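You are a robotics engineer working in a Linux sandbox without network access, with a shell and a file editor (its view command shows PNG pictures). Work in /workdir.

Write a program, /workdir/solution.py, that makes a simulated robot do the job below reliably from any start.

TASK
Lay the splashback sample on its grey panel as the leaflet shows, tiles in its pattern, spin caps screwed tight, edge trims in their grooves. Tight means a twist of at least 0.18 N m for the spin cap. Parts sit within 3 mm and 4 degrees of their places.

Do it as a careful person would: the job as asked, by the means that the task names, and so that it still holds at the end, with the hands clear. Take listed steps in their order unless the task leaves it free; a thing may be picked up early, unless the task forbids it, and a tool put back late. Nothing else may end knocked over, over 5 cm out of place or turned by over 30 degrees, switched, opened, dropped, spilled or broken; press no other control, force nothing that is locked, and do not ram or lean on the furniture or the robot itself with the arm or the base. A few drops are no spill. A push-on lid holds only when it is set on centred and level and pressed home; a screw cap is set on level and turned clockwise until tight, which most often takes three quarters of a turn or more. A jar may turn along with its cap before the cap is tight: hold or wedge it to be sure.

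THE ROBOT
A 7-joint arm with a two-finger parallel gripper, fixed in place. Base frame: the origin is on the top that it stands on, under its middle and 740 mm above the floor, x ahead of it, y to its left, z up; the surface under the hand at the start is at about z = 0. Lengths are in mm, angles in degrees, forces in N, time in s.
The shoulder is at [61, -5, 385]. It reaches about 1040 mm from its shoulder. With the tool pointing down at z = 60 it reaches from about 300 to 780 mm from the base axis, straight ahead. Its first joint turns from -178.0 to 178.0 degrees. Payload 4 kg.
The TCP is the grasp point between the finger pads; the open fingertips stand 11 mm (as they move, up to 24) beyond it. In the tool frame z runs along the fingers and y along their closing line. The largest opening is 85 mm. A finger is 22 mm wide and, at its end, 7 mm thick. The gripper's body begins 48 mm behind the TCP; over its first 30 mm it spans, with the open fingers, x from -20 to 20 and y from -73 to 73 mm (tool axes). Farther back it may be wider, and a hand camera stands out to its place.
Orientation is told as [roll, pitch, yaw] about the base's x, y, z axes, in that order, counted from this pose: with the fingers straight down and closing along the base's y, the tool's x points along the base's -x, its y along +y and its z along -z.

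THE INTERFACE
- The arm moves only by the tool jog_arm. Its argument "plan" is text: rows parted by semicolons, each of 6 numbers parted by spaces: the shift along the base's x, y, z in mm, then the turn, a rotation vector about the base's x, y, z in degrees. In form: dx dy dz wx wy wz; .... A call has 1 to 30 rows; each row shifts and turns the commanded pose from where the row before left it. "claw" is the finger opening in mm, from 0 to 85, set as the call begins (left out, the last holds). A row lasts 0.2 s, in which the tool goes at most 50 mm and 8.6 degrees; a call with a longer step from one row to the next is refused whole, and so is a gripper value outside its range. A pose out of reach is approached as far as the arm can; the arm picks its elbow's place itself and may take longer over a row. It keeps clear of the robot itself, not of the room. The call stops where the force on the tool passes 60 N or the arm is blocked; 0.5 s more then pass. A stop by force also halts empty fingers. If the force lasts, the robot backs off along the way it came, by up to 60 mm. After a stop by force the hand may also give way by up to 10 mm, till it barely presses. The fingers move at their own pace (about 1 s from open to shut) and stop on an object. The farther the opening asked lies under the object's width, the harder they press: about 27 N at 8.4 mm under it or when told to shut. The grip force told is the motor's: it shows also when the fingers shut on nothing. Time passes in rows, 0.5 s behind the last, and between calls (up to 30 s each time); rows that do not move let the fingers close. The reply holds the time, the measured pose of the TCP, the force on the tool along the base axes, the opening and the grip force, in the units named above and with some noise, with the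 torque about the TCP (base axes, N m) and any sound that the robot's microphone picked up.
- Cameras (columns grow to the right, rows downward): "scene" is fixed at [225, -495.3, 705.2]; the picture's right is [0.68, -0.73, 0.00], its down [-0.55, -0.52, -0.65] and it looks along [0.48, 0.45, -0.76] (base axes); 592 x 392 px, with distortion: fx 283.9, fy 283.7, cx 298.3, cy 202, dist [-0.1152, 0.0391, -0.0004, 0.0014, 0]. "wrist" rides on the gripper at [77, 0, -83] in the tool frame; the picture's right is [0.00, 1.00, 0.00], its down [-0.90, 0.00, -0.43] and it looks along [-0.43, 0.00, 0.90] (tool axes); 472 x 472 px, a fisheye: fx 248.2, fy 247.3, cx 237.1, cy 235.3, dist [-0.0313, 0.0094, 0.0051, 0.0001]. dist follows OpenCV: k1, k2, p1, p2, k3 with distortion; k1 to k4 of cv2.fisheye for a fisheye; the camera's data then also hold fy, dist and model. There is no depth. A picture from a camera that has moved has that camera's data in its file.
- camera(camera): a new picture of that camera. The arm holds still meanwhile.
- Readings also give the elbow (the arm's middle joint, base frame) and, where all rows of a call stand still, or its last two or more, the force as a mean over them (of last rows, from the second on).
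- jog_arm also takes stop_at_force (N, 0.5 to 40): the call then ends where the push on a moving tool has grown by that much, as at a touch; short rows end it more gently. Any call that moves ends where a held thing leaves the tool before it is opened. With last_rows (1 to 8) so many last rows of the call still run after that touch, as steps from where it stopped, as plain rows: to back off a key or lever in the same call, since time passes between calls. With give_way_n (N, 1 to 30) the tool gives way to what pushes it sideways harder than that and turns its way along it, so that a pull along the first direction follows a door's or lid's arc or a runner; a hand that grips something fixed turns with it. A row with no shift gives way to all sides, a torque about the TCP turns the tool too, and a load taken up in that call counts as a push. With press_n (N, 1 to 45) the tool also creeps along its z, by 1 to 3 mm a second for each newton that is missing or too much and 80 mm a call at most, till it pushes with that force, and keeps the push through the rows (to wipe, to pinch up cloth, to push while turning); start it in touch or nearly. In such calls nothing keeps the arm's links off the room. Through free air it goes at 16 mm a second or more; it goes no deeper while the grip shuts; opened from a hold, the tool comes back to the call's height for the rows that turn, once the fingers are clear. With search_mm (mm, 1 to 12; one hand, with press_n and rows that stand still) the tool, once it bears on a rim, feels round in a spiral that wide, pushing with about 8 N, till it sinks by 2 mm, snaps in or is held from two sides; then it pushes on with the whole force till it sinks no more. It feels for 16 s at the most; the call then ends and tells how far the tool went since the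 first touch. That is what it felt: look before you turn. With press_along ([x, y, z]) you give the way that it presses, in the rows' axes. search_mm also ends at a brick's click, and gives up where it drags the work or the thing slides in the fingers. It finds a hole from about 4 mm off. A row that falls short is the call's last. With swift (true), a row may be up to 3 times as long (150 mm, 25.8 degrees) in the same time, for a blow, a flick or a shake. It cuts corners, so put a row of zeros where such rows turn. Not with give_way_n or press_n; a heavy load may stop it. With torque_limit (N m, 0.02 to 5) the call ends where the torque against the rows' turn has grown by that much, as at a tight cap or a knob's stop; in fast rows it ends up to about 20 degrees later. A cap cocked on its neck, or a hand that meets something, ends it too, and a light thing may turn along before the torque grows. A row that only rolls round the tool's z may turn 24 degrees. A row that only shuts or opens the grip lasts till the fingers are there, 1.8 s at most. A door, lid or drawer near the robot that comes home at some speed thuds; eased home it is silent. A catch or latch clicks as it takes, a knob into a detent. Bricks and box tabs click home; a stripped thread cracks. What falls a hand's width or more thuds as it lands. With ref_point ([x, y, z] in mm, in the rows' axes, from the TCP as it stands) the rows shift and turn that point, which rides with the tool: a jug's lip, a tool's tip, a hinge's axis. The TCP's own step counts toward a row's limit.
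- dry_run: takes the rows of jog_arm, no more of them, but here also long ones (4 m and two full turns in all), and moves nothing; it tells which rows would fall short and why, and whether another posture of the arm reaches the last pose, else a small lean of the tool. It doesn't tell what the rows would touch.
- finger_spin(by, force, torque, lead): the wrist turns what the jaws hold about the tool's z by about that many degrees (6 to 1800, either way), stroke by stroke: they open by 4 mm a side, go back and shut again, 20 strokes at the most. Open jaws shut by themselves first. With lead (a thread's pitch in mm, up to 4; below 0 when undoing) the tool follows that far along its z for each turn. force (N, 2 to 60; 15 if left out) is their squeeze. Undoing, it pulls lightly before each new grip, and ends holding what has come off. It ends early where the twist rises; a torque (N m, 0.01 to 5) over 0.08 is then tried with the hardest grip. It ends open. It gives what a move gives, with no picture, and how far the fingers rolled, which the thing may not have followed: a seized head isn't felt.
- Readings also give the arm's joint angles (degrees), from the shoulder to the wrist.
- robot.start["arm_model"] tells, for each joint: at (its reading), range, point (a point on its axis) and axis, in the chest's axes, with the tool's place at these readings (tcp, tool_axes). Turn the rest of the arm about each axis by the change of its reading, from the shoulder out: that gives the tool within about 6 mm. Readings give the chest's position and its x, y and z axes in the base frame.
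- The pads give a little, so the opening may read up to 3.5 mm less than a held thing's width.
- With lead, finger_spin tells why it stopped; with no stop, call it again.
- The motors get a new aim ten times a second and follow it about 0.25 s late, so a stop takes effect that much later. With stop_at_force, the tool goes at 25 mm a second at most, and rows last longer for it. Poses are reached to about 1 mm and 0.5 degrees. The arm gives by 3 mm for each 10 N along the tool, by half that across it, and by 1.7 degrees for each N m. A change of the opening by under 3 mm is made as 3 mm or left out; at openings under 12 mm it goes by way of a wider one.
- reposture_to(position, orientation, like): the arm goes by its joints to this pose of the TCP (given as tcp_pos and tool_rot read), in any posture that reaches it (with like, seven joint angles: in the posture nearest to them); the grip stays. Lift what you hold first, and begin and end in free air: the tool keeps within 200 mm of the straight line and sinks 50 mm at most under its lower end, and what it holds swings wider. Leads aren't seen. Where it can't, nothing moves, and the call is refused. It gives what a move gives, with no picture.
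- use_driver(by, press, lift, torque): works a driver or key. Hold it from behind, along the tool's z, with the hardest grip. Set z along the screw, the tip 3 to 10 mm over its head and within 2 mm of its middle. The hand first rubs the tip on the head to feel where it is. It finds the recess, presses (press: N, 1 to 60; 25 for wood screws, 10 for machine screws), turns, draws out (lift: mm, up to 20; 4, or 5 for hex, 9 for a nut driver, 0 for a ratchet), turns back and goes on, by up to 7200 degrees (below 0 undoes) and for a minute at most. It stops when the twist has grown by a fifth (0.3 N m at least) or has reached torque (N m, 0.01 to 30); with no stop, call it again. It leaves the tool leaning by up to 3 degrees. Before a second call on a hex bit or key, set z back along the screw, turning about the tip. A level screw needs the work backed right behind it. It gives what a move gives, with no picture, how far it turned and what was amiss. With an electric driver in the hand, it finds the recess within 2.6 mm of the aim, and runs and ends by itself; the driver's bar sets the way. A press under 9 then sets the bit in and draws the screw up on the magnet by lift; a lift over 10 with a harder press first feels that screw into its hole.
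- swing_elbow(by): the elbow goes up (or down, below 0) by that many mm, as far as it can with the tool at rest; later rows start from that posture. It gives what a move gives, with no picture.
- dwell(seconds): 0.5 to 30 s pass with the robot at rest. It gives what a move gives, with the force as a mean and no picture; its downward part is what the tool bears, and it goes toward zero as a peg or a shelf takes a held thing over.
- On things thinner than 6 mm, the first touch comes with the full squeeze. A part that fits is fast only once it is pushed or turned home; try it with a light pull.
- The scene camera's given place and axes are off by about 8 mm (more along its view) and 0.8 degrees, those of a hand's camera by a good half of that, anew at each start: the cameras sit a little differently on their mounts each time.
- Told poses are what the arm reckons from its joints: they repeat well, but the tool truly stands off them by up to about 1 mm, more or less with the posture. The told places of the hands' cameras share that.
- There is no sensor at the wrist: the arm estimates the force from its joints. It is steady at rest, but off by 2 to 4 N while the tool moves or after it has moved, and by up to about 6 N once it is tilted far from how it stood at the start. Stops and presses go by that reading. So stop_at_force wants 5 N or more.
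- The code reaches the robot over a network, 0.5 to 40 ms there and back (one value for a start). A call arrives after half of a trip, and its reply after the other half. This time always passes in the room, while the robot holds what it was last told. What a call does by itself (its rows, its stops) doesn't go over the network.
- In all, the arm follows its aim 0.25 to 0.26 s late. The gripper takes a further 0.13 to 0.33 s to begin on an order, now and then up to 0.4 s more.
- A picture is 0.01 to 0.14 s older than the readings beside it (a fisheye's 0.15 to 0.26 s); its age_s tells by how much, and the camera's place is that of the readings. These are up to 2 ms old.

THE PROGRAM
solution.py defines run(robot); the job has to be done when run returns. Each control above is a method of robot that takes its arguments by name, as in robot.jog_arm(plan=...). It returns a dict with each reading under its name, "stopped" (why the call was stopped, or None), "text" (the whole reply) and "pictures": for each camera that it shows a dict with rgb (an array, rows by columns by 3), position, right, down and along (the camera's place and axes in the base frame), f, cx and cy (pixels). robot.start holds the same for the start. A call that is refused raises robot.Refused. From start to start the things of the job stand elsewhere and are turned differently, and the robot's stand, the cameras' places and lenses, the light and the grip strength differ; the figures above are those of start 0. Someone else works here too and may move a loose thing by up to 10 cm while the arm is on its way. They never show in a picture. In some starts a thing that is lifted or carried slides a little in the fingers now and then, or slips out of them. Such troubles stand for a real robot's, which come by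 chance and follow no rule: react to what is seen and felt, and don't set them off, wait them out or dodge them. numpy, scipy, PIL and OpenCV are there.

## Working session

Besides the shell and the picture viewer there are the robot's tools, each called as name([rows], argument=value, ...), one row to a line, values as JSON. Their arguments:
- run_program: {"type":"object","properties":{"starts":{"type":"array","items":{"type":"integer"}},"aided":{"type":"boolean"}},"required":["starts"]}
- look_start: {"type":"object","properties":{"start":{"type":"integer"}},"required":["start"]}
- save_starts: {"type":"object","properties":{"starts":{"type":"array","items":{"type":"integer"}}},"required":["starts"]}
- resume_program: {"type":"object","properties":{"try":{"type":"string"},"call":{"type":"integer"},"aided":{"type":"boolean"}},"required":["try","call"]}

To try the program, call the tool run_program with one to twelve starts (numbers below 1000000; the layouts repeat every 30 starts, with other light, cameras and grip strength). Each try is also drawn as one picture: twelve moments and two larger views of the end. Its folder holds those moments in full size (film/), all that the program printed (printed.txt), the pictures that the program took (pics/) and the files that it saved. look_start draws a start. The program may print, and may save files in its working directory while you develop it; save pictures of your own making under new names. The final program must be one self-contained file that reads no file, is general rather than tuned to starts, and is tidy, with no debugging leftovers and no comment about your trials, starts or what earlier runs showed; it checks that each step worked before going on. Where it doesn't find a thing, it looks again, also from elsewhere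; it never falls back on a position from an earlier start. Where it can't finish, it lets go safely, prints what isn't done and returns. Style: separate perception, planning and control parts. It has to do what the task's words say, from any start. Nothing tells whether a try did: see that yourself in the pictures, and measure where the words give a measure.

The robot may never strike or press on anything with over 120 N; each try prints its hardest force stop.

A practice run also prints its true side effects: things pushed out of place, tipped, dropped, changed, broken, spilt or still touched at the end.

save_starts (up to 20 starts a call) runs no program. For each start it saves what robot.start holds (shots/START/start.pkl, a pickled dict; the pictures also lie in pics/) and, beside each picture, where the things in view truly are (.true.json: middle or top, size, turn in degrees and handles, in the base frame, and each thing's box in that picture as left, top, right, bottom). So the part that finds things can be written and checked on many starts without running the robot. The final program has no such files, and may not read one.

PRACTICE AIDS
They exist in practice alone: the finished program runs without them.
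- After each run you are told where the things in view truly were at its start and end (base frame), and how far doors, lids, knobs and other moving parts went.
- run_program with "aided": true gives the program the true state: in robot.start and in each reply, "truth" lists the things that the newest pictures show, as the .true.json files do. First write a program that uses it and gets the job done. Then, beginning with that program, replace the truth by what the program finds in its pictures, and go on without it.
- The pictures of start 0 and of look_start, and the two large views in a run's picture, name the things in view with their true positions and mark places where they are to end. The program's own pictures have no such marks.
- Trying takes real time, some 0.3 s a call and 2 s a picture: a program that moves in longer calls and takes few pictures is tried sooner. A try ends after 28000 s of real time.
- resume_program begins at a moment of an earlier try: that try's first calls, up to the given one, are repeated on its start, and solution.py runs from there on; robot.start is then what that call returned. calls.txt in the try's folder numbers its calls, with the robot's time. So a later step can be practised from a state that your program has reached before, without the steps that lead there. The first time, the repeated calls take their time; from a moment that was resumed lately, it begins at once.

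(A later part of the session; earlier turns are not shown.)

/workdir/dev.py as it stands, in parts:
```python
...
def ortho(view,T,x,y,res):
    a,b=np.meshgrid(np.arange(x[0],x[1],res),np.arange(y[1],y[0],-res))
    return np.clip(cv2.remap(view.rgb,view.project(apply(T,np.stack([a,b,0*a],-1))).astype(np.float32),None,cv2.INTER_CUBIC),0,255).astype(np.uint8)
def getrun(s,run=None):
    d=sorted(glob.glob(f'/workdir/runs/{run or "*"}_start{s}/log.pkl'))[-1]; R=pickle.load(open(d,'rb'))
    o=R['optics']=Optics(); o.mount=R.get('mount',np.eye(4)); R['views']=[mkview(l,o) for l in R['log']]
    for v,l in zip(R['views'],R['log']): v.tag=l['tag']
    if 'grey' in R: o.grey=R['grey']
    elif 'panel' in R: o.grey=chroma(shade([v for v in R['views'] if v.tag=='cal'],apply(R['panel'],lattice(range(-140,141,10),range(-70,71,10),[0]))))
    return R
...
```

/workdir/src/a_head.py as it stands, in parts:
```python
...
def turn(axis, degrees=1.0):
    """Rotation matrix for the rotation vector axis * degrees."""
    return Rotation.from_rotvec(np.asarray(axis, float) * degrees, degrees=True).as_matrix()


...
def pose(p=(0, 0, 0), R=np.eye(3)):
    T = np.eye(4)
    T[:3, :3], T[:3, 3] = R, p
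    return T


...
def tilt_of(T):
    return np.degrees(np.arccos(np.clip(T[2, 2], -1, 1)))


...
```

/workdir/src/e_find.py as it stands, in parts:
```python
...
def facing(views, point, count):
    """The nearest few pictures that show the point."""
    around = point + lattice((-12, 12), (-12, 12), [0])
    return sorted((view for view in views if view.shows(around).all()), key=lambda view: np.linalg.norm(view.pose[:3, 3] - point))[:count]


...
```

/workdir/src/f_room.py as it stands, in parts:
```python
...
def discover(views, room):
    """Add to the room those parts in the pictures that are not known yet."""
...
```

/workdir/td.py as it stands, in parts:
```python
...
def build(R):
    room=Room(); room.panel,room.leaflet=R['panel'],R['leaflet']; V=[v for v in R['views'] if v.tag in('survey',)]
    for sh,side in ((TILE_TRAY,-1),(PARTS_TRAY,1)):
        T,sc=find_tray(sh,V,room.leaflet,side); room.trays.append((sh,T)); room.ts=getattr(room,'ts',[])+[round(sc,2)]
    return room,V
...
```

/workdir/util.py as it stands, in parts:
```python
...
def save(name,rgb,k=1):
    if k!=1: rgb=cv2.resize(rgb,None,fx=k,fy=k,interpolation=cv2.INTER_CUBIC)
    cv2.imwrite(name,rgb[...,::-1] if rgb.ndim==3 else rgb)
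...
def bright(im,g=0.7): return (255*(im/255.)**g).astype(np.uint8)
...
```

```bash
cd /workdir && cat src/m_grasp.py src/p_arm.py src/r_job.py
```

```text
class Grasp:
    """A hold on a part: the tool's pose in the part's frame, the width between the pads, and how poor a hold it is."""

    def __init__(self, H, width, cost):
        self.H, self.width, self.cost = H, width, cost


def grasp_family(frames, width, spots, leans):
    """Grasps that close along y of a frame and come from its z side, leaning about the closing line.

    A spot is (shift along x, depth of the pads' lowest corner under the frame, cost).
    """
    for F, flip, lean, (shift, depth, cost) in itertools.product(frames, (0, 180), leans, spots):
        R = turn(Z, flip) @ turn(Y, lean) @ TOOL_DOWN
        reach = (depth - 11 * abs(R[2, 0])) / -R[2, 2]
        yield Grasp(F @ pose(X * shift + R[:, 2] * (reach - fingertip(width)), R), width, cost + abs(shift) / 20)


@functools.lru_cache(None)
def grasps_of(shape):
    slight, steep = (0, -10, 10, -20, 20, -32, 32), (-60, -52, -44, 44, 52, 60)
    on_side = pose(R=turn(Y, 90))
    if shape is POST:
        straight, diagonal = ([flat_pose(0, 0, 31, yaw + a) for a in (0, 90)] for yaw in (0, 45))
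        lying = [flat_pose(0, 0, 27, yaw) @ on_side for yaw in range(0, 360, 90)]
        families = [grasp_family(diagonal, 12, [(0, 12, 0)], slight + (-45, 45)), grasp_family(straight, 14, [(0, 12, 0.8)], slight + (-45, 45)),
                    grasp_family(lying, 14, [(0, 7, 1.5), (-5, 5, 2.5)], steep + (0,))]
    elif shape is CAP:
        standing = [flat_pose(0, 0, 15, yaw) for yaw in range(0, 180, 15)]
        lying = [flat_pose(0, 0, 11, yaw) @ on_side for yaw in (0, 180)]
        families = [grasp_family(standing, 28, [(0, 8, 0), (0, 4, 0.5)], slight),
                    grasp_family(lying, 28, [(-3, 10, 1.5), (3, 10, 1.5), (-4, 7, 2), (4, 7, 2)], steep + (0,))]
    elif shape is TILE:
        spots = [(shift, depth, cost) for shift in (0, -14, 14, -28, 28) for depth, cost in ((7.5, 0), (5.5, 0.3))]
        families = [grasp_family([pose(Z * TILE_HEIGHT)], 50, spots, slight)]
    else:
        shifts = (0, -15, 15, -30, 30, -45, 45)
        sides = [pose((0, 0, TRIM_HEIGHT / 2), turn(X, a)) for a in (90, -90)]
        families = [grasp_family([pose(Z * TRIM_HEIGHT)], 12, [(shift, 8.0, 0) for shift in shifts], slight),
                    grasp_family([pose(Z * TRIM_HEIGHT)], 12, [(shift, 15, 0.5) for shift in shifts], steep + (-32, 32)),
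                    grasp_family(sides, TRIM_HEIGHT, [(shift, 4.5, 1) for shift in shifts], steep + (-32, 32, 0))]
    return list(itertools.chain(*families))


def lookalikes(shape, T):
    """The poses in which a part looks just as it does at T."""
    step = 90 if shape is POST else 15 if shape is CAP else 180
    return [T @ flat_pose(0, 0, 0, yaw) for yaw in range(0, 360, step)]


class Stop:
    """A pose at which the hand grips or lets go, the way up from it, and the posture at the top of that way."""

    def __init__(self, tool, way, posture, opening):
        self.tool, self.way, self.posture, self.opening = tool, way, posture, opening


class Planner:
    """Chooses how to take a part so that it can also be set down where it has to go."""

    def __init__(self, router):
        self.router, self.room = router, router.room

    def reach(self, tools, rise, near):
        """For each tool pose the cost of getting there from `rise` above it, and the posture up there."""
        cost, postures = np.full(len(tools), np.inf), np.zeros((len(tools), 7))
        lean = np.degrees(np.arccos(np.clip(-tools[:, 2, 2], -1, 1)))
        usable = (lean < 66) & (np.abs(tools[:, 2, 1]) < 0.55)
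        if usable.any():
            above = tools[usable].copy()
            above[:, 2, 3] += rise
            (low, low_strain), (high, high_strain) = (self.router.kinematics.postures(T) for T in (tools[usable], above))
            total = np.maximum(low_strain, high_strain) + np.abs(high - near) @ JOINT_COST + (np.abs(high - low).max(2) / 25) ** 3
            pick = np.arange(len(total)), total.argmin(1)
            cost[usable], postures[usable] = total[pick] + lean[usable] / 12, high[pick]
        return cost, postures

    def stop(self, part, grasp, tool, rise, posture, openings, least):
        """The stop with the widest of the openings that leaves the hand room, and its cost; None if there is no room."""
        obstacles, arm_room = self.room.obstacles(part), clearance(self.router.kinematics.links(posture[None])[0], self.room.furniture(), 100)
        way = Z - tool[:3, 1] * tool[2, 1]
        way *= rise / way[2]
        for extra in openings if arm_room > ARM_RADIUS + 15 else ():
            opening = min(85, grasp.width + extra)
            points = apply(tool, np.r_[hand_points(opening, 5.0), hand_points(grasp.width, 8.0)])
            tips = points[:, 2] < points[:, 2].min() + 20
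            room = min(clearance(points[tips], obstacles, 5), *(clearance(points[~tips] + way * share, obstacles, 9) - 4 for share in (0, 0.5, 1)))
            if room >= least:
                return Stop(tool, way, posture, opening), (5 - room) / 5 + (openings[0] - extra) / 12
        return None, np.inf

    def picks(self, part, near):
        """The ways to take the part, as (cost, grasp, stop), the cheapest first."""
        grasps = grasps_of(part.shape)
        tools = part.T @ np.array([grasp.H for grasp in grasps])
        costs, postures = self.reach(tools, PICK_RISE, near)
        found = []
        for grasp, tool, cost, posture in zip(grasps, tools, costs, postures):
            if np.isfinite(cost):
                stop, tightness = self.stop(part, grasp, tool, PICK_RISE, posture, (22, 12, 7), 1.2)
                found += [(cost + tightness + grasp.cost, grasp, stop)] if stop else []
        return sorted(found, key=lambda pick: pick[0])

    def transfer(self, part, picks, goal):
        """The cheapest of the picks that also brings the part to the goal, as a Transfer; None if there is none."""
        pairs = list(itertools.product(picks[:max(24, 1500 // len(goal.targets))], goal.targets))
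        if not pairs:
            return None
        tools = np.array([goal.tool_for(T, grasp) for (_, grasp, _), (T, _) in pairs])
        costs, postures = self.reach(tools, goal.rise, np.array([stop.posture for (_, _, stop), _ in pairs])[:, None])
        costs += [first + second + (tool - T @ grasp.H)[2, 3] / 3 for ((first, grasp, _), (T, second)), tool in zip(pairs, tools)]
        best, least = None, np.inf
        for n in itertools.takewhile(lambda n: costs[n] < least, np.argsort(costs)[:150]):
            (_, grasp, pick), (T, _) = pairs[n]
            place, tightness = self.stop(part, grasp, tools[n], goal.rise, postures[n], (10, 6), 0.2)
            if costs[n] + tightness < least:
                least = costs[n] + tightness
                best = Transfer(grasp, pick, place, T, least)
        return best


Transfer = collections.namedtuple("Transfer", "grasp pick place target cost")
PICK_RISE = 50.0


class Goal:
    """Where a part may be set down: poses with their costs, and the height from which it comes straight down.

    The fingertips stay above `floor`, so the part may have to be let go a little above its target.
    """

    def __init__(self, targets, rise, floor=0.0):
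        self.targets, self.rise, self.floor = targets, rise, floor

    def tool_for(self, target, grasp):
        tool = target @ grasp.H
        tips = apply(tool, Box.CORNERS * (11, grasp.width / 2 + 7.3, 0) + Z * fingertip(grasp.width))
        return shifted(tool, Z * max(0, self.floor - tips[:, 2].min()))


class Slot:
    """A place in the sample, for a part of some kind. `row` is 1 or -1 for the tiles of the far and near rows."""

    def __init__(self, name, kind, x, y, z, yaw, rise, row=0):
        self.name, self.kind, self.local, self.rise, self.row = name, kind, flat_pose(x, y, z, yaw), rise, row
        self.shape = KIT[kind][0]

    def goal(self, panel):
        """Where the arm cannot stand upright, a near tile is let go with its outer edge raised."""
        hinge = pose(Y * 25)
        tips = (0, 4, 8, 12) if self.row < 0 else (0,)
        targets = [(T, tip / 3) for tip in tips
                   for T in lookalikes(self.shape, panel @ self.local @ hinge @ pose(R=turn(X, -tip)) @ inverse(hinge))]
        return Goal(targets, self.rise, panel[2, 3] + TILE_HEIGHT + 0.5 if self.row else 0.0)


def slots_for(pattern):
    """All places, in the leaflet's order."""
    def corner(x, y):
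        return ("far " if y > 0 else "near ") + ("right" if x > 0 else "left")

    columns, rows = {0: "centre", -1: "left", 1: "right"}, {0: "middle", 1: "far", -1: "near"}
    return [Slot(corner(x, y) + " post", "post", x, y, -POCKET_DEPTH, 0, 30) for x, y in POCKETS] \
        + [Slot(f"{columns[i]} tile of the {rows[j]} row", pattern[i, j], *PITCH * (i, j), 0, 0, 62, j) for j in rows for i in columns] \
        + [Slot(corner(x, y) + " cap", "cap", x, y, TILE_HEIGHT, 0, 52) for x, y in POCKETS] \
        + [Slot("long trim", "long trim", 0, GROOVE_Y, -TONGUE, 0, 40)] \
        + [Slot(columns[i] + " trim", "short trim", i * GROOVE_X, 0, -TONGUE, 90, 40) for i in (-1, 1)]


# ========================================================================= control

class Trouble(Exception):
    """A step did not go as planned."""


class Arm:
    """The robot's controls. `aim` is the commanded pose, to which the rows of a jog add."""

    def __init__(self, robot, router):
        self.robot, self.router, self.state = robot, router, robot.start
        self.aim, self.optics, self.load = self.tool, Optics(), np.zeros((0, 3))

    @property
    def tool(self):
        return pose(self.state["tcp_pos"], Rotation.from_euler("xyz", self.state["tool_rot"], degrees=True).as_matrix() @ TOOL_DOWN)

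    @property
    def joints(self):
        return np.array(self.state["joint angles"], float)

    @property
    def gap(self):
        return float(np.clip(self.state["finger_gap"], 0, 85))

    @property
    def body(self):
        """Points on the hand and on what it holds, in the tool frame."""
        return np.r_[hand_points(round(self.gap), 11.0), self.load]

    def command(self, name, **arguments):
        """Run a control; returns why it was stopped, or None."""
        self.state = getattr(self.robot, name)(**arguments)
        return self.state["stopped"]

    def follow(self, poses, step=20.0, **options):
        """Move through the poses in straight lines, by `step` mm a row; returns why it was stopped, or None."""
        rows = []
        for a, b in zip([self.aim] + poses, poses):
            distance, angle = apart(a, b)
            count = int(max(distance / step, angle / 6) + 1)
            rows += [(difference(a, b) / count, between(a, b, (k + 1) / count)) for k in range(count)]
        for first in range(0, len(rows), 30):
            batch = rows[first:first + 30]
            stopped = self.command("jog_arm", plan=";".join(" ".join("%.3f" % v for v in row) for row, _ in batch), **options)
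            self.aim = self.tool if stopped else batch[-1][1]
            if stopped:
                return stopped
        return None

    def home_in(self, T):
        """Come down to the pose T, always by the same way, so that the joints' lag can be made up for."""
        aim = T
        for _ in range(4):
            self.follow([nudged(aim, np.array([2, 2, 7, 0, 0, 1.0])), shifted(aim, Z * 5), aim], step=4.0)
            error = difference(self.tool, T)
            trace('lag',error)
            if np.linalg.norm(error[:2]) < 0.2 and abs(error[5]) < 0.15:
                return
            aim = nudged(aim, error)

    def lower(self, way, force=8.0, step=5.0):
        """Move along the way until the tool touches something; returns whether it did."""
        return bool(self.follow([shifted(self.aim, way)], step=step, stop_at_force=force))

    def grip(self, gap):
        self.follow([self.aim], claw=float(np.clip(gap, 0, 85)))

    def travel(self, postures):
        """Go by the joints to the first of the postures to which there is a clear way."""
        for goal in itertools.islice(postures, 5):
            route = self.router.route(self.joints, goal, self.body)
            try:
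                for q in route or []:
                    self.aim = self.router.kinematics.forward(q[None])[0][0]
                    angles = Rotation.from_matrix(self.aim[:3, :3] @ TOOL_DOWN).as_euler("xyz", degrees=True)
                    if self.command("reposture_to", position=self.aim[:3, 3].tolist(), orientation=angles.tolist(), like=q.tolist()):
                        self.aim = self.tool
                        raise Trouble("the arm was stopped on its way")
            except self.robot.Refused:
                self.aim = self.tool
                continue
            if route is not None:
                return
        raise Trouble("there is no clear way")

    def look(self):
        self.command("dwell", seconds=0.5)
        return View(self.robot.camera(camera="wrist")["pictures"]["wrist"], self.tool, round(self.gap), self.optics)

    def look_at(self, point, height, yaws=None):
        self.travel(self.router.viewpoints(np.array(point, float), height, self.joints, self.body, yaws))
        return self.look()


# ========================================================================= the job

SURVEY = ((-300, -290), (-430, -130), (-290, -60), (0, -290), (260, -330), (410, -280), (300, -140), (440, -50), (300, 10))


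class Job:
    def __init__(self, robot):
        self.room = Room()
        router = Router(Kinematics(robot.start), self.room)
        self.planner, self.arm = Planner(router), Arm(robot, router)
        self.slots = []

    # ---- getting to know the bench

    def find_work(self):
        """Find the panel and the leaflet, and read the pattern."""
        arm, room = self.arm, self.room
        arm.follow([shifted(arm.aim, Z * max(0, 340 - arm.aim[2, 3]))], claw=85.0)
        for bearing in (0, 40, -40, 80, -80):
            panel, score = find_panel([arm.look_at(turn(Z, bearing) @ X * 370, 430)])
            if score < SURE:
                continue
            views = []
            for x, y in ((-70, 70), (90, 70), (100, 140), (-20, 0)):
                views.append(arm.look_at(apply(panel, (x, y, -PANEL_TOP)), 400))
                panel, score = calibrate(views, panel)
                if score < SURE:
                    break
                leaflet, score = find_leaflet(views, panel)
                pattern = read_pattern(views, leaflet)
                if len(views) > 1 and score > SURE and pattern:
                    room.panel, room.leaflet, room.unexplored, self.slots = panel, leaflet, 64.0, slots_for(pattern)
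                    return
        raise Trouble("the panel and the leaflet were not found")

    def calibrate(self):
        arm, room = self.arm, self.room
        stations = ((60, 0, 0), (40, -20, -45), (0, 20, -90), (-40, -20, -135), (-60, 0, 180))
        views = [arm.look_at(apply(room.panel, (x, y, 0)), 165, [yaw_of(room.panel) + yaw]) for x, y, yaw in stations]
        room.panel, score = calibrate(views, room.panel)
        arm.optics.grey = chroma(shade(views, apply(room.panel, lattice(range(-140, 141, 10), range(-70, 71, 10), [0]))))
        trace("calibrate", score, difference(np.eye(4), arm.optics.mount), room.panel[:3, 3], yaw_of(room.panel))

    def survey(self):
        arm, room = self.arm, self.room
        heading = yaw_of(room.leaflet)
        views = [arm.look_at(apply(room.leaflet, (x, y, 0)), 270, [heading, heading + 180]) for x, y in SURVEY]
        room.trays = [(shape, find_tray(shape, views, room.leaflet, side)[0]) for shape, side in ((TILE_TRAY, -1), (PARTS_TRAY, 1))]
        review(views, room)
        room.unexplored = 0.0
        trace("survey", {k: room.missing(k) for k in KIT if room.missing(k)})

    # ---- handling parts

    def pick(self, part, goal):
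        arm, room, planner = self.arm, self.room, self.planner
        plan = planner.transfer(part, planner.picks(part, arm.joints), goal)
        if not plan:
            raise Trouble("no plan")
        arm.grip(85)
        views = [arm.look_at(part.middle, 190, [yaw_of(plan.pick.tool) + 180])]
        arm.travel([plan.pick.posture])
        views.append(arm.look())
        before = part.T
        review(views, room)
        if part not in room.parts:
            raise Trouble("the part is gone")
        trace("pick", part.kind, part.middle, tilt_of(part.T), part.score, difference(before, part.T))
        plan = planner.transfer(part, planner.picks(part, arm.joints), goal)
        arm.travel([plan.pick.posture])
        arm.grip(plan.pick.opening)
        arm.follow([shifted(plan.pick.tool, plan.pick.way)])
        if arm.follow([plan.pick.tool], step=5.0, stop_at_force=10.0):
            trace("touched early", difference(arm.tool, plan.pick.tool))
        arm.grip(0)
        held = inverse(part.T) @ arm.tool
        room.parts.remove(part)
        arm.follow([shifted(arm.aim, plan.pick.way)], step=10.0)
        H, score = in_hand(part, plan.grasp.H, arm.look())
        trace('truth',true_near(arm.tool[:3,3],part.kind.split()[-1]),apply(arm.tool@inverse(H),part.shape.middle),arm.gap)
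        trace("in hand", score, difference(inverse(plan.grasp.H), inverse(H)), "vs seen", difference(inverse(held), inverse(H)))
        arm.load = apply(inverse(H), part.shape.points[::3])
        return plan._replace(grasp=Grasp(H, plan.grasp.width, 0))

    def sight(self, part, grasp):
        view = self.arm.look()
        H, score = in_hand(part, grasp.H, view)
        part.T = view.tool @ inverse(H)
        panel, panel_score = fit(PANEL, self.room.panel, [view], np.eye(6)[[0, 1, 2, 5]], hiders=self.room.part_boxes() + [b.grown(1.5) for b in part.boxes()], stiffness=np.array([.02, .02, 1, .02]))
        trace("sight", score, difference(inverse(grasp.H), inverse(H)), "panel", panel_score, difference(self.room.panel, panel))
        return Grasp(H, grasp.width, 0), panel
```

```bash
cd /workdir && cat src/x_exp.py e3.py dev.py td.py tp.py mk.sh mkr.py
```

```text
import re, pickle, time, traceback, base64, zlib
LOG=[]; TAG=['']; OUT=open('trace.txt','w'); NCALL=[0]
def trace(*a):
    print('#',*[('%.2f'%x if isinstance(x,(float,np.floating)) else x) for x in a],file=OUT,flush=True)
def look(self):
    self.command("dwell", seconds=0.5)
    o=self.robot.camera(camera="wrist"); NCALL[0]+=1
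    LOG.append(dict(pic=o['pictures']['wrist'],state={k:v for k,v in self.state.items() if k not in('pictures','truth')},tag=TAG[0],truth=o.get('truth'),call=NCALL[0]))
    print('   pic',len(LOG)-1,file=OUT)
    return View(o["pictures"]["wrist"], self.tool, round(self.gap), self.optics)
Arm.look=look
_command=Arm.command
def command(self,name,**k):
    NCALL[0]+=1
    try: r=_command(self,name,**k)
    except self.robot.Refused as e:
        print('   REFUSED',name,np.round(k.get('position',0)),np.round(k.get('like',0)),e,file=OUT); raise
    s=self.state; extra=[l for l in s['text'].split('\n') if l.split(':')[0].strip() not in ('t','tcp_pos','tool_rot','force','torque','finger_gap','grip_force','joint angles','elbow','chest position','chest axes','')]
    if name!='dwell' or 'heard' in s['text']: print('  ',NCALL[0],name[:4],s['t'],s['tcp_pos'],s['tool_rot'],'F',s['force'],'M',s['torque'][2],'g',s['finger_gap'],s['grip_force'],np.round(s['joint angles']).astype(int).tolist() if name[0]=='r' else '',{a:b for a,b in k.items() if a not in('plan','position','orientation','like')} or '',r or '',re.sub(r'joints allow.*?\]|mean force.*?\]|the commanded pose.*?got\.?','',' '.join(extra))[:420],file=OUT,flush=True)
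    return r
Arm.command=command
np.set_printoptions(precision=2,suppress=True,linewidth=170)
def snap(job):
    r=job.room
    return dict(panel=r.panel,leaflet=r.leaflet,trays=[T for _,T in r.trays],parts=[(p.kind,p.T,p.score,p.slot and p.slot.name) for p in r.parts],mount=job.arm.optics.mount,grey=job.arm.optics.grey,kinds=[s.kind for s in job.slots],call=NCALL[0],aim=job.arm.aim)
PAT={(-1, -1): 'green', (-1, 0): 'cream', (-1, 1): 'blue', (0, -1): 'cream', (0, 0): 'blue', (0, 1): 'green', (1, -1): 'blue', (1, 0): 'green', (1, 1): 'cream'}
def restore(job,S):
    r=job.room; r.panel,r.leaflet,r.unexplored=S['panel'],S['leaflet'],0.0; r.trays=list(zip((TILE_TRAY,PARTS_TRAY),S['trays'])); job.slots=slots_for(PAT)
    job.arm.optics.mount,job.arm.optics.grey=S['mount'],S['grey']; job.arm.aim=S['aim']; NCALL[0]=S['call']; r.parts=[]
    for k,T,sc,sl in S['parts']:
        p=Part(k,T,sc); p.slot=next((s for s in job.slots if s.name==sl),None); r.parts.append(p)
SNAPS={}
def dump(job):
    pickle.dump(dict(log=LOG,snaps=SNAPS,**snap(job)),open('log.pkl','wb'))

def true_near(p,name=''):
    tr=LOG[-1].get('truth') or []
    c=[t for t in tr if name in t['name']]
    if not c: return None
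    t=min(c,key=lambda t:np.linalg.norm(np.array(t['centre'])-p)); return {k:t[k] for k in t if k in('centre','yaw','tilt','size','foot_top_z')}
def resumed(robot,call=None):
    st=dict(robot.start); st.update(SNAP['start'])
    class P:
        start=st; Refused=robot.Refused
        def __getattr__(s,n): return getattr(robot,n)
    if 'tcp_pos' not in st: st.update({k:v for k,v in robot.dwell(seconds=0.5).items() if k!='pictures'})
    job=Job(P()); restore(job,SNAP)
    if call: job.arm.aim=job.arm.tool; NCALL[0]=call
    return job
def fill(self, slot):
    arm, room = self.arm, self.room
    goal = slot.goal(room.panel)
    loose = [part for part in room.parts if part.kind == slot.kind and not part.slot]
    plans = [(self.planner.transfer(part, self.planner.picks(part, arm.joints), goal), part) for part in loose]
    plans=[(plan.cost, n, part) for n, (plan, part) in enumerate(plans) if plan]
    if not plans: trace('NO PLAN'); return
    part = min(plans)[2]
    plan = self.pick(part, goal)
    local = inverse(room.panel) @ plan.target
    arm.travel([plan.place.posture])
    grasp, panel = self.sight(part, plan.grasp)
    entry = {"post": 5.5, "cap": 28}.get(slot.kind, 37.5 if slot.shape is TILE else 6)
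    arm.follow([shifted(panel @ local @ grasp.H, Z * (entry + 9))], step=10.0)
    grasp, panel = self.sight(part, plan.grasp)
    trace('truth',true_near(arm.tool[:3,3],part.kind.split()[-1] if slot.shape is not TILE else 'tile'),part.middle,tilt_of(part.T))
    tool = slot.goal(panel).tool_for(panel @ local, grasp)
    seated = panel @ local @ grasp.H
    arm.home_in(shifted(seated, Z * (entry + 4)))
    touched = arm.lower(Z * (tool[2, 3] - arm.tool[2, 3] - 2.5), 6.0, 2.0)
    trace("lowered", touched, difference(arm.tool, tool))
    if slot.shape not in (TILE,CAP):
        arm.command('jog_arm',plan='0 0 0 0 0 0;0 0 0 0 0 0',press_n=12,search_mm=3,press_along=[0,0,-1]); arm.aim=arm.tool
        trace("searched", difference(arm.tool, tool))
    if slot.shape is TILE:
        for d in ((.7,0),(-.7,0),(0,.7),(0,-.7),(.7,.7),(-.7,-.7),(.7,-.7),(-.7,.7)):
            if arm.tool[2,3]-tool[2,3]<20: break
            arm.home_in(shifted(seated, Z * (entry + 3)+panel[:3,:2]@d))
            touched = arm.lower(Z * (tool[2, 3] - arm.tool[2, 3] - 2.5), 6.0, 2.0)
            trace("pecked", touched, difference(arm.tool, tool))
    arm.load = np.zeros((0, 3))
    if slot.kind == "cap":
        arm.look(); trace('truth',true_near(arm.tool[:3,3],'cap'))
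        for _ in range(2):
            arm.command("finger_spin", by=720, force=20, torque=0.3, lead=2.0)
            trace(arm.state["text"][-400:].replace('\n',' | '), arm.tool[2, 3] - tool[2, 3])
            if "tight" in arm.state["text"] or "rose" in arm.state["text"] or arm.state["stopped"]:
                break
        arm.aim = arm.tool
    else:
        arm.grip(plan.place.opening)
    arm.follow([shifted(arm.aim, Z * 55)], step=10.0)
    arm.grip(85)
    view = arm.look()
    panel, _ = fit(PANEL, room.panel, [view], SLIDING, hiders=room.part_boxes())
    want = min(lookalikes(part.shape, panel @ slot.local), key=lambda T: apart(T, plan.target)[1])
    T, score = judge(part.kind, want, [view], room)
    trace("RESULT", slot.name, score, difference(np.eye(4), inverse(want) @ T),apply(want,part.shape.middle),true_near(want[:3,3],part.kind.split()[-1] if slot.shape is not TILE else 'tile'))
    part.T, part.slot = room.panel @ slot.local, slot
    room.parts.append(part)

def run(robot):
    job=Job(robot)
    try:
        TAG[0]='high'; job.find_work(); TAG[0]='cal'; job.calibrate(); TAG[0]='survey'; job.survey()
        for slot in job.slots:
            TAG[0]=slot.name; SNAPS[slot.name]=snap(job); trace('=====',slot.name,NCALL[0])
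            for k in range(2):
                try: fill(job,slot); break
                except Trouble as e:
                    trace('TROUBLE',e); arm=job.arm; arm.load=np.zeros((0,3)); arm.grip(85); p=arm.tool[:3,3]*(1,1,0)
                    arm.follow([shifted(arm.aim,Z*40)]); review([arm.look_at(p,250),arm.look_at(p+(50,30,0),230)],job.room)
    except Exception: traceback.print_exc(file=OUT); print(traceback.format_exc()[-300:])
    dump(job)
import glob,pickle,json,time,sys
from util import rd,save,mont,bright,grid,cam,Cam,load
exec(''.join(open(f).read() for f in sorted(glob.glob('/workdir/src/[a-w]_*.py'))))
np.set_printoptions(precision=2,suppress=True,linewidth=170)
def toolT(s): return pose(s['tcp_pos'],Rotation.from_euler('xyz',s['tool_rot'],degrees=True).as_matrix()@TOOL_DOWN)
def mkview(l,o): return View(l['pic'],toolT(l['state']),round(min(85,l['state']['finger_gap'])),o)
NOM=pose([77.2,0,-83.1],np.array([[0,1,0],[-0.9027,0,-0.4303],[-0.4303,0,0.9027]]).T)
def fview(path,gap=85,mount=np.eye(4)):
    d=json.load(open(path+'.json')); d['rgb']=rd(path+'.png'); o=Optics(); o.mount=mount; v=View(d,np.eye(4),gap,o); return View(d,v.told@inverse(NOM),gap,o)
def draw(view,items,k=3,crop=None,g=0.7,pad=25):
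    im=cv2.resize(bright(view.rgb.astype(np.uint8),g),None,fx=k,fy=k,interpolation=cv2.INTER_CUBIC); allp=[]
    for shape,T in items:
        e=shape.visible(inverse(T)[:3,:3]@view.pose[:3,3]+inverse(T)[:3,3]); p=view.project(apply(T,e[:,0])); allp.append(p)
        for u in (p+0.5)*k-0.5:
            if 0<=u[0]<im.shape[1]-1 and 0<=u[1]<im.shape[0]-1: im[int(round(u[1])),int(round(u[0]))]=(0,255,0) if k<5 else (0,255,0); cv2.circle(im,(int(round(u[0])),int(round(u[1]))),1 if k>4 else 0,(0,255,0),-1)
    if crop:
        c=(np.mean([allp[0].min(0),allp[0].max(0)],0)*k).astype(int) if len(allp[0]) else np.array([236*k]*2); h=crop*k//2
        im=cv2.copyMakeBorder(im,h,h,h,h,0); c=np.clip(c,0,472*k-1); im=im[c[1]:c[1]+2*h,c[0]:c[0]+2*h]
    return im
def ortho(view,T,x,y,res):
    a,b=np.meshgrid(np.arange(x[0],x[1],res),np.arange(y[1],y[0],-res))
    return np.clip(cv2.remap(view.rgb,view.project(apply(T,np.stack([a,b,0*a],-1))).astype(np.float32),None,cv2.INTER_CUBIC),0,255).astype(np.uint8)
def getrun(s,run=None):
    d=sorted(glob.glob(f'/workdir/runs/{run or "*"}_start{s}/log.pkl'))[-1]; R=pickle.load(open(d,'rb'))
    o=R['optics']=Optics(); o.mount=R.get('mount',np.eye(4)); R['views']=[mkview(l,o) for l in R['log']]
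    for v,l in zip(R['views'],R['log']): v.tag=l['tag']
    if 'grey' in R: o.grey=R['grey']
    elif 'panel' in R: o.grey=chroma(shade([v for v in R['views'] if v.tag=='cal'],apply(R['panel'],lattice(range(-140,141,10),range(-70,71,10),[0]))))
    return R
def truth(s):
    out={}
    for c in ('scene','wrist'):
        for t in json.load(open(f'/workdir/shots/{s%30}/pics/000_{c}.true.json'))['things']: out[(t['name'],tuple(t['centre']))]=t
    return list(out.values())
def mosaic(V,T,x,y,res):
    a,b=np.meshgrid(np.arange(x[0],x[1],res),np.arange(y[1],y[0],-res)); P=apply(T,np.stack([a,b,0*a],-1)); out=np.zeros(a.shape+(3,),np.uint8); best=np.full(a.shape,1e9)
    for v in V:
        px=v.project(P).astype(np.float32); d=np.linalg.norm(P-v.pose[:3,3],axis=-1)+1e6*(cv2.remap(v.clear,px,None,cv2.INTER_LINEAR)<0.99); m=d<best; best[m]=d[m]
        out[m]=np.clip(cv2.remap(v.rgb,px,None,cv2.INTER_CUBIC),0,255)[m]
    return out
from dev import *
def build(R):
    room=Room(); room.panel,room.leaflet=R['panel'],R['leaflet']; V=[v for v in R['views'] if v.tag in('survey',)]
    for sh,side in ((TILE_TRAY,-1),(PARTS_TRAY,1)):
        T,sc=find_tray(sh,V,room.leaflet,side); room.trays.append((sh,T)); room.ts=getattr(room,'ts',[])+[round(sc,2)]
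    return room,V
def report(s,room,verbose=True):
    tr=truth(s); out=[]
    for p in room.parts:
        c=[t for t in tr if p.kind.split()[0] in t['name']]; e=''
        if c:
            t=min(c,key=lambda t:np.linalg.norm(t['centre']-p.middle)); d=p.middle-t['centre']; e='err %.1f tilt%d'%(np.linalg.norm(d),t['tilt'])
        if verbose or p.score<0.45 or (c and (np.linalg.norm(d)>2.5 or abs(tilt_of(p.T)-t['tilt'])>4)) or not c and tilt_of(p.T)>4: out.append('   %s %s tilt %.0f sc %.2f %s'%(p.kind,p.middle.round(),tilt_of(p.T),p.score,e))
    print('\n'.join(out))
if __name__=='__main__':
  for s in map(int,sys.argv[1:]):
    R=getrun(s); t=time.time(); room,V=build(R); t1=time.time(); discover(V,room)
    print(s,'trays',room.ts,'%.1fs %.1fs'%(t1-t,time.time()-t1),'missing',{k:room.missing(k) for k in KIT if room.missing(k)}); report(s,room,len(sys.argv)==2)
from td import *
PAT={(-1, -1): 'green', (-1, 0): 'cream', (-1, 1): 'blue', (0, -1): 'cream', (0, 0): 'blue', (0, 1): 'green', (1, -1): 'blue', (1, 0): 'green', (1, 1): 'cream'}
for s in map(int,sys.argv[1:]):
    R=getrun(s); room,V=build(R); discover(V,room); room.unexplored=0; st=load(s%30); pl=Planner(Router(Kinematics(st),room)); q=np.array(st['joint angles'])
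    for slot in slots_for(PAT):
        t=time.time(); G=room.panel@slot.local
        for part in [p for p in room.parts if p.kind==slot.kind and not p.slot]:
            r=pl.transfer(part,pl.picks(part,q),slot.goal(room.panel))
            if r: break
        if r:
            g,a,b,T,c=r; print(slot.name,'w',g.width,'lean %.0f %.0f'%(180-tilt_of(a.tool),180-tilt_of(b.tool)),a.opening,b.opening,a.posture.round(),b.posture.round(),'%.1fs'%(time.time()-t)); q=b.posture
        else: print(slot.name,'NONE',part.middle.round(),round(tilt_of(part.T)),'%.1fs'%(time.time()-t))
        part.T,part.slot=G,slot
#!/bin/bash
cd /workdir; cat src/[a-w]_*.py src/x_exp.py $1 > solution.py; python3 -c "import ast;ast.parse(open('solution.py').read())"
# mkr.py run start snapname expfile : builds solution.py with an embedded snapshot
import sys,pickle,base64,zlib,glob,subprocess
run,s,name,exp=sys.argv[1:5]
R=pickle.load(open(f'/workdir/runs/{run}_start{s}/log.pkl','rb')); S=R['snaps'][name] if name!='end' else {k:v for k,v in R.items() if k not in('log','snaps')}
st=pickle.load(open(f'/workdir/shots/{int(s)%30}/start.pkl','rb'))
S['start']=R.get('start') or {k:st[k] for k in('arm_model','chest position')}
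print('call',S['call'])
open('/workdir/_r.py','w').write('SNAP=pickle.loads(zlib.decompress(base64.b64decode(%r)))\n'%base64.b64encode(zlib.compress(pickle.dumps(S)))+open(exp).read())
subprocess.run(['/workdir/mk.sh','_r.py'])
```

View /workdir/start0/pics/000_scene.png

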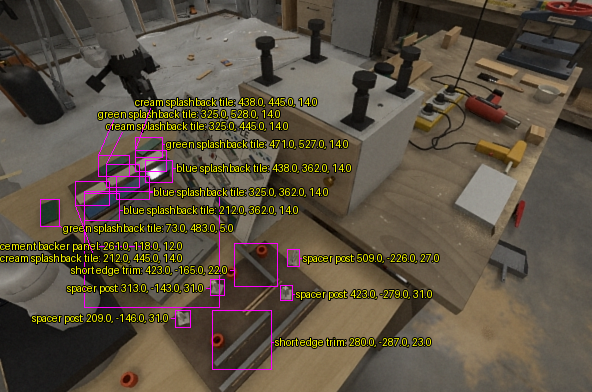

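View /workdir/start0/pics/000_wrist.png

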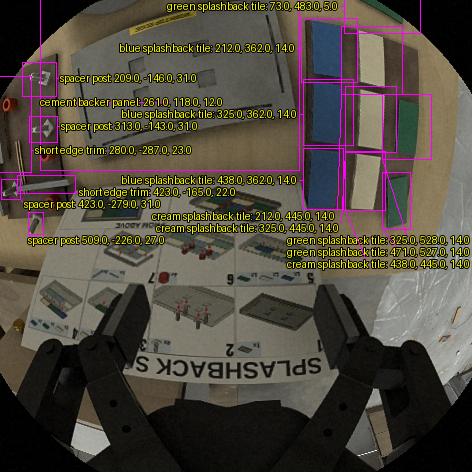

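```bash
cd /workdir && ls runs runs/010_start23 v | head -150; cat e4.py
```

```text
runs:
002_start1
004_start0
005_start0
006_start5
007_start5
008_start1
008_start20
008_start26
009_start27
009_start29
010_start23
010_start6
011_start23
012_start23

runs/010_start23:
calls.txt
film
film.png
log.pkl
pics
printed.txt
solution.py
trace.txt

v:
a.png
b.png
sc0.png
sc1.png
sc2.png
sc3.png
sc4.png
def run(robot):
    job=resumed(robot,497); arm=job.arm; P=job.room.panel
    try:
        arm.look()
        for rep in range(2):
            arm.grip(0); arm.look()
            for k in range(22):
                arm.follow([nudged(arm.aim,np.array([0,0,0,0,0,-4.0]))])
                if k%3==2: arm.look()
            arm.grip(40); arm.follow([nudged(arm.aim,np.array([0,0,0,0,0,88.0]))])
    except Exception: traceback.print_exc(file=OUT)
    dump(job)
```

View /workdir/runs/010_start23/film.png

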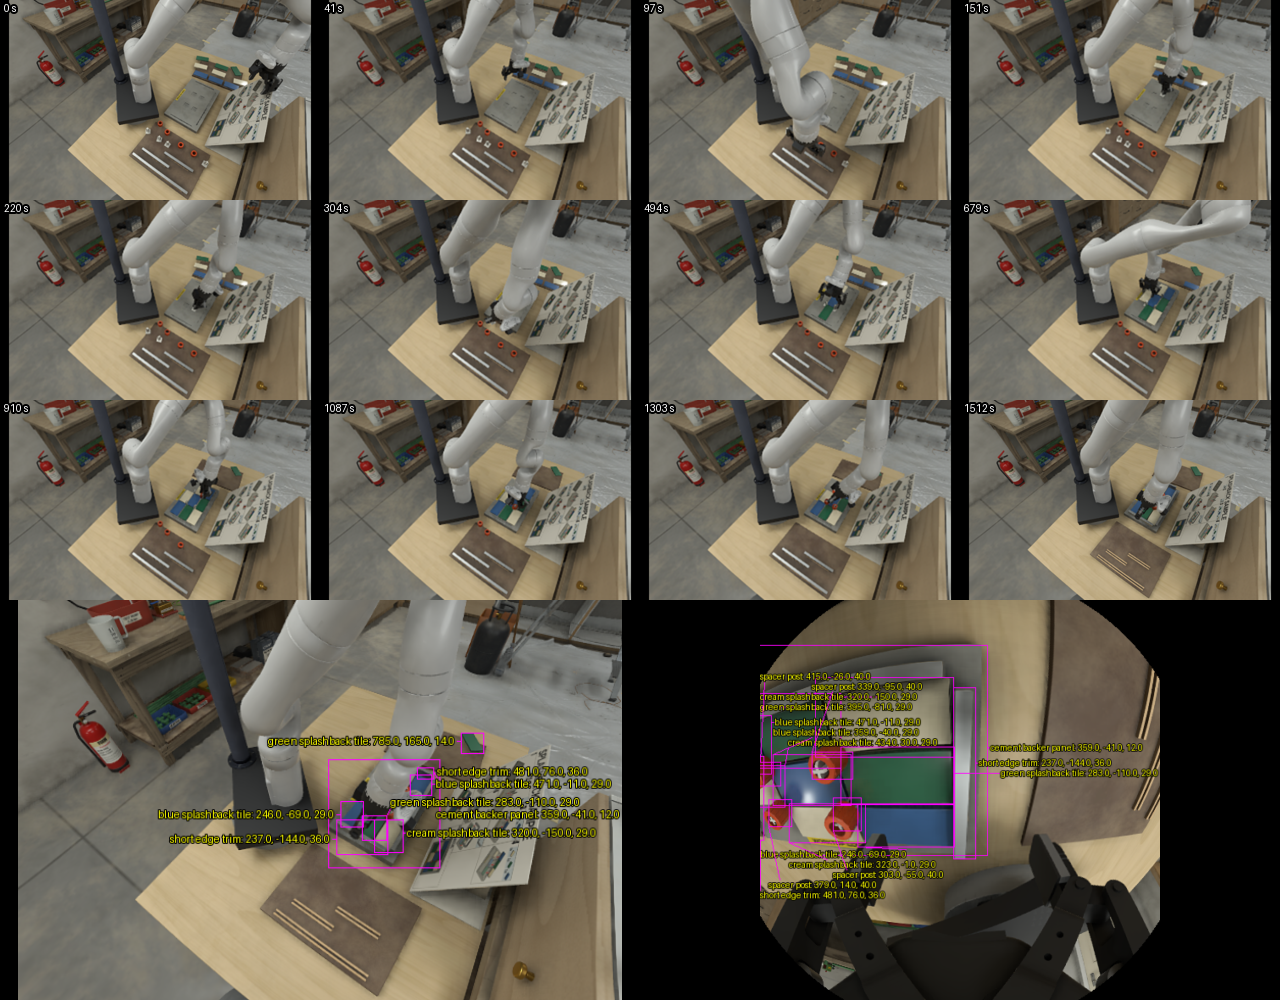

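```bash
cd /workdir && grep -n -A32 "===== left trim" runs/010_start23/trace.txt | cut -c1-330; cat runs/010_start23/printed.txt | tail -20 | cut -c1-600
```

```text
740:# ===== left trim 627
741-   628 jog_ 1369.7 [417.3, -102.5, 113.2] [0.2, 0.8, -137.5] F [-1.3, -1.6, -1.1] M 0.09 g 85.2 0.0  {'claw': 85.0}   
742-   629 repo 1372.4 [227.2, -273.7, 120.3] [-0.1, 0.3, 177.6] F [0.2, -0.9, 0.1] M -0.04 g 85.2 0.1 [-60, 34, -2, 130, 2, 15, 55]   
743-   630 repo 1374.9 [7.6, -262.1, 128.5] [-0.1, 0.1, 132.4] F [0.7, -1.4, 1.3] M 0.08 g 85.2 0.1 [-102, 30, -1, 140, 1, 10, 53]   
744-   pic 123
745-   633 repo 1377.2 [60.4, -318.4, 100.4] [-0.1, -0.1, 132.5] F [-1.5, -1.6, 1.1] M 0.0 g 85.2 0.1 [-90, 38, 1, 131, -3, 12, 45]   
746-   pic 124
747-# TROUBLE the part is gone
748-   636 jog_ 1383.9 [60.1, -318.3, 100.7] [-0.1, 0.0, 132.5] F [-1.7, -1.7, 1.1] M -0.02 g 85.2 0.0  {'claw': 85.0}   
749-   637 jog_ 1385.0 [59.9, -318.7, 141.0] [0.0, 0.1, 132.4] F [-0.1, -1.4, -1.1] M 0.08 g 85.2 0.2    
750-   638 repo 1387.3 [-6.8, -280.1, 167.5] [0.2, -0.1, 149.8] F [-0.2, -1.4, 0.0] M -0.12 g 85.2 0.1 [-103, 24, 0, 134, 0, 21, 73]   
751-   pic 125
752-   641 repo 1390.2 [33.3, -288.8, 147.1] [0.0, -0.1, 179.9] F [-1.8, -0.9, 1.4] M -0.04 g 85.2 0.1 [-96, 28, -1, 135, 1, 17, 94]   
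753-   pic 126
754-   644 jog_ 1397.9 [33.2, -289.0, 147.2] [0.0, 0.0, 179.8] F [-1.7, -0.9, 1.5] M -0.03 g 85.2 0.1  {'claw': 85.0}   
755-   645 repo 1401.8 [115.2, -300.6, 128.9] [0.0, -0.1, 132.4] F [-1.8, -0.1, 0.7] M -0.01 g 85.2 0.0 [-80, 32, 0, 133, 0, 15, 33]   
756-   pic 127
757-   648 repo 1404.1 [167.9, -358.4, 100.7] [0.0, -0.2, 132.4] F [-1.3, -0.6, 0.5] M -0.01 g 85.2 0.1 [-72, 40, 1, 120, -2, 20, 28]   
758-   pic 128
759-# pick short trim [ 165.91 -357.48   17.16] 5.58 0.77 [-2.43  0.03 -4.28  0.4   5.57  0.4 ]
760-   651 repo 1410.5 [168.9, -357.2, 95.8] [3.5, -4.1, 132.6] F [-1.2, -0.8, 0.1] M 0.03 g 85.2 0.2 [-69, 42, 1, 118, 11, 23, 11]   
761-   652 jog_ 1412.2 [168.6, -357.4, 95.8] [3.8, -3.9, 132.6] F [-0.7, -1.3, -0.5] M 0.04 g 34.4 0.0  {'claw': 34.0}   
762-   653 jog_ 1413.0 [170.8, -355.1, 95.9] [3.9, -4.0, 132.6] F [-1.7, -1.0, 0.2] M -0.07 g 34.4 0.0    
763-   654 jog_ 1415.7 [169.3, -357.1, 46.8] [3.8, -4.0, 132.6] F [-2.1, -1.3, 2.1] M 0.04 g 34.4 0.2  {'stop_at_force': 10.0}  
764-   655 jog_ 1417.0 [169.1, -358.0, 46.6] [3.8, -4.0, 132.6] F [-1.2, -0.5, 1.6] M -0.04 g 12.0 32.2  {'claw': 0.0}   
765-   656 jog_ 1418.7 [170.9, -355.0, 96.6] [3.8, -4.0, 132.6] F [-0.4, -1.4, -1.2] M -0.08 g 12.0 33.0    
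766-   pic 129
767-# truth {'centre': [168.0, -355.0, 70.0], 'size': [156.0, 12.0, 25.0], 'yaw': -47.0, 'tilt': 4, 'foot_top_z': [57.0, 83.0]} [ 166.96 -353.9    64.62] 12.00
768-# in hand 0.61 [-1.17  0.04  2.67  0.01  0.41  0.2 ] vs seen [-0.68 -0.01  2.31  0.04  0.47  0.23]
769-   659 repo 1421.4 [171.1, -355.1, 160.5] [3.8, -4.0, 132.6] F [-1.6, -0.6, -1.0] M 0.0 g 12.0 32.8 [-69, 32, 0, 117, 10, 33, 13]   
770-   660 repo 1423.7 [354.2, -185.1, 159.9] [0.0, 0.1, 132.8] F [-1.9, -1.7, -0.1] M 0.03 g 12.0 32.2 [-32, 30, 0, 124, 0, 26, -15]   
771-   661 repo 1426.5 [478.0, 69.7, 159.7] [-0.2, -0.1, 132.8] F [-1.5, -2.6, -0.4] M 0.02 g 12.0 32.4 [10, 36, 1, 110, -1, 35, -56]   
772-   662 repo 1427.7 [478.3, 68.0, 99.5] [-0.1, -0.1, 132.7] F [-0.5, -1.5, 2.2] M 0.13 g 12.0 32.6 [9, 43, 0, 111, 0, 26, -56]   
```

```bash
cd /workdir && grep -h -B3 "left the tool" runs/010_start*/trace.txt | cut -c1-200; cat > t1.py <<'E'
from td import *
ims=[]
for s in (1,20,26,27):
    R=getrun(s); room,V=build(R); discover(V,room)
    for p in room.parts:
        if 'trim' in p.kind and tilt_of(p.T)>60:
            v=facing(V,p.middle,1)[0]
            T=p.T@pose(R=turn(X,90)); 
            if T[2,2]<0: T=p.T@pose(R=turn(X,-90))
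            im=ortho(v,T@pose((0,0,2)),(-160,160),(-35,35),0.25); ims.append(bright(im,0.7)); print(s,p.kind,p.middle,p.score)
save('v/a.png',np.concatenate(ims[:5],0)) if False else cv2.imwrite('v/a.png',np.concatenate(ims[:5],0)[...,::-1])
E
python3 t1.py
```

```text
# lag [ 0.34 -0.37 -0.13 -0.25  0.02 -0.09]
   243 jog_ 401.4 [315.7, 268.0, 93.1] [0.1, 0.3, 90.5] F [-0.6, 0.1, 0.9] M 0.04 g 50.0 26.5    
# lag [-0.86 -0.37 -0.63  0.25 -0.07 -0.09]
   244 jog_ 402.9 [314.1, 267.4, 92.2] [0.0, -0.2, 90.0] F [-0.6, 0.5, 1.8] M 0.02 g 39.5 0.1   stopped in row 5: the held thing left the tool; the commanded pose is now the measured one  stopped in r
--
   307 jog_ 500.1 [165.4, 572.7, 77.4] [0.2, -5.3, -4.0] F [0.1, -0.4, 0.5] M -0.03 g 72.4 0.1    
   308 jog_ 502.8 [165.5, 572.8, 27.7] [0.2, -5.3, -4.0] F [1.3, -0.6, 1.6] M -0.03 g 72.4 0.0  {'stop_at_force': 10.0}  
   309 jog_ 504.6 [165.0, 572.3, 27.3] [0.1, -5.3, -4.0] F [0.1, 0.1, 0.2] M 0.01 g 50.0 26.7  {'claw': 0.0}   
   310 jog_ 505.9 [165.1, 571.5, 63.9] [0.1, -5.2, -4.0] F [0.5, -0.7, -0.3] M 0.04 g 30.8 1.1   stopped in row 5: the held thing left the tool; the commanded pose is now the measured one  stopped in 
--
   414 repo 658.9 [496.2, 497.8, 159.9] [-0.1, 0.2, -0.6] F [0.3, -0.2, -0.7] M -0.01 g 50.0 26.8 [48, 62, -3, 50, 3, 69, 129]   
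   415 repo 661.2 [457.0, 346.1, 151.7] [-2.0, 0.7, 11.2] F [1.6, 1.3, -1.2] M 0.06 g 50.0 26.9 [34, 48, -14, 86, 16, 50, 138]   
   416 repo 663.5 [332.9, 221.8, 159.8] [0.2, 0.2, 33.4] F [2.0, 0.4, 0.1] M 0.02 g 50.0 26.4 [20, 33, -26, 122, 28, 30, 147]   
   417 repo 664.9 [317.0, 213.5, 154.7] [-0.2, -0.1, 37.3] F [0.5, -0.6, -0.3] M -0.04 g 14.1 1.2 [19, 33, -28, 126, 34, 28, 144]  the held thing left the tool; the commanded pose is now the measured 
1 long trim [ 453.42 -358.25    6.  ] 0.7823529243469238
1 short trim [ 483.56 -249.88   15.  ] 0.7081449031829834
20 long trim [ 398.16 -309.83    6.  ] 0.73078453540802
20 short trim [ 252.29 -186.63   15.  ] 0.6823848485946655
26 long trim [ 564.11 -311.04    6.  ] 0.7143594622612
27 long trim [ 662.15 -205.35    6.86] 0.577269971370697
```

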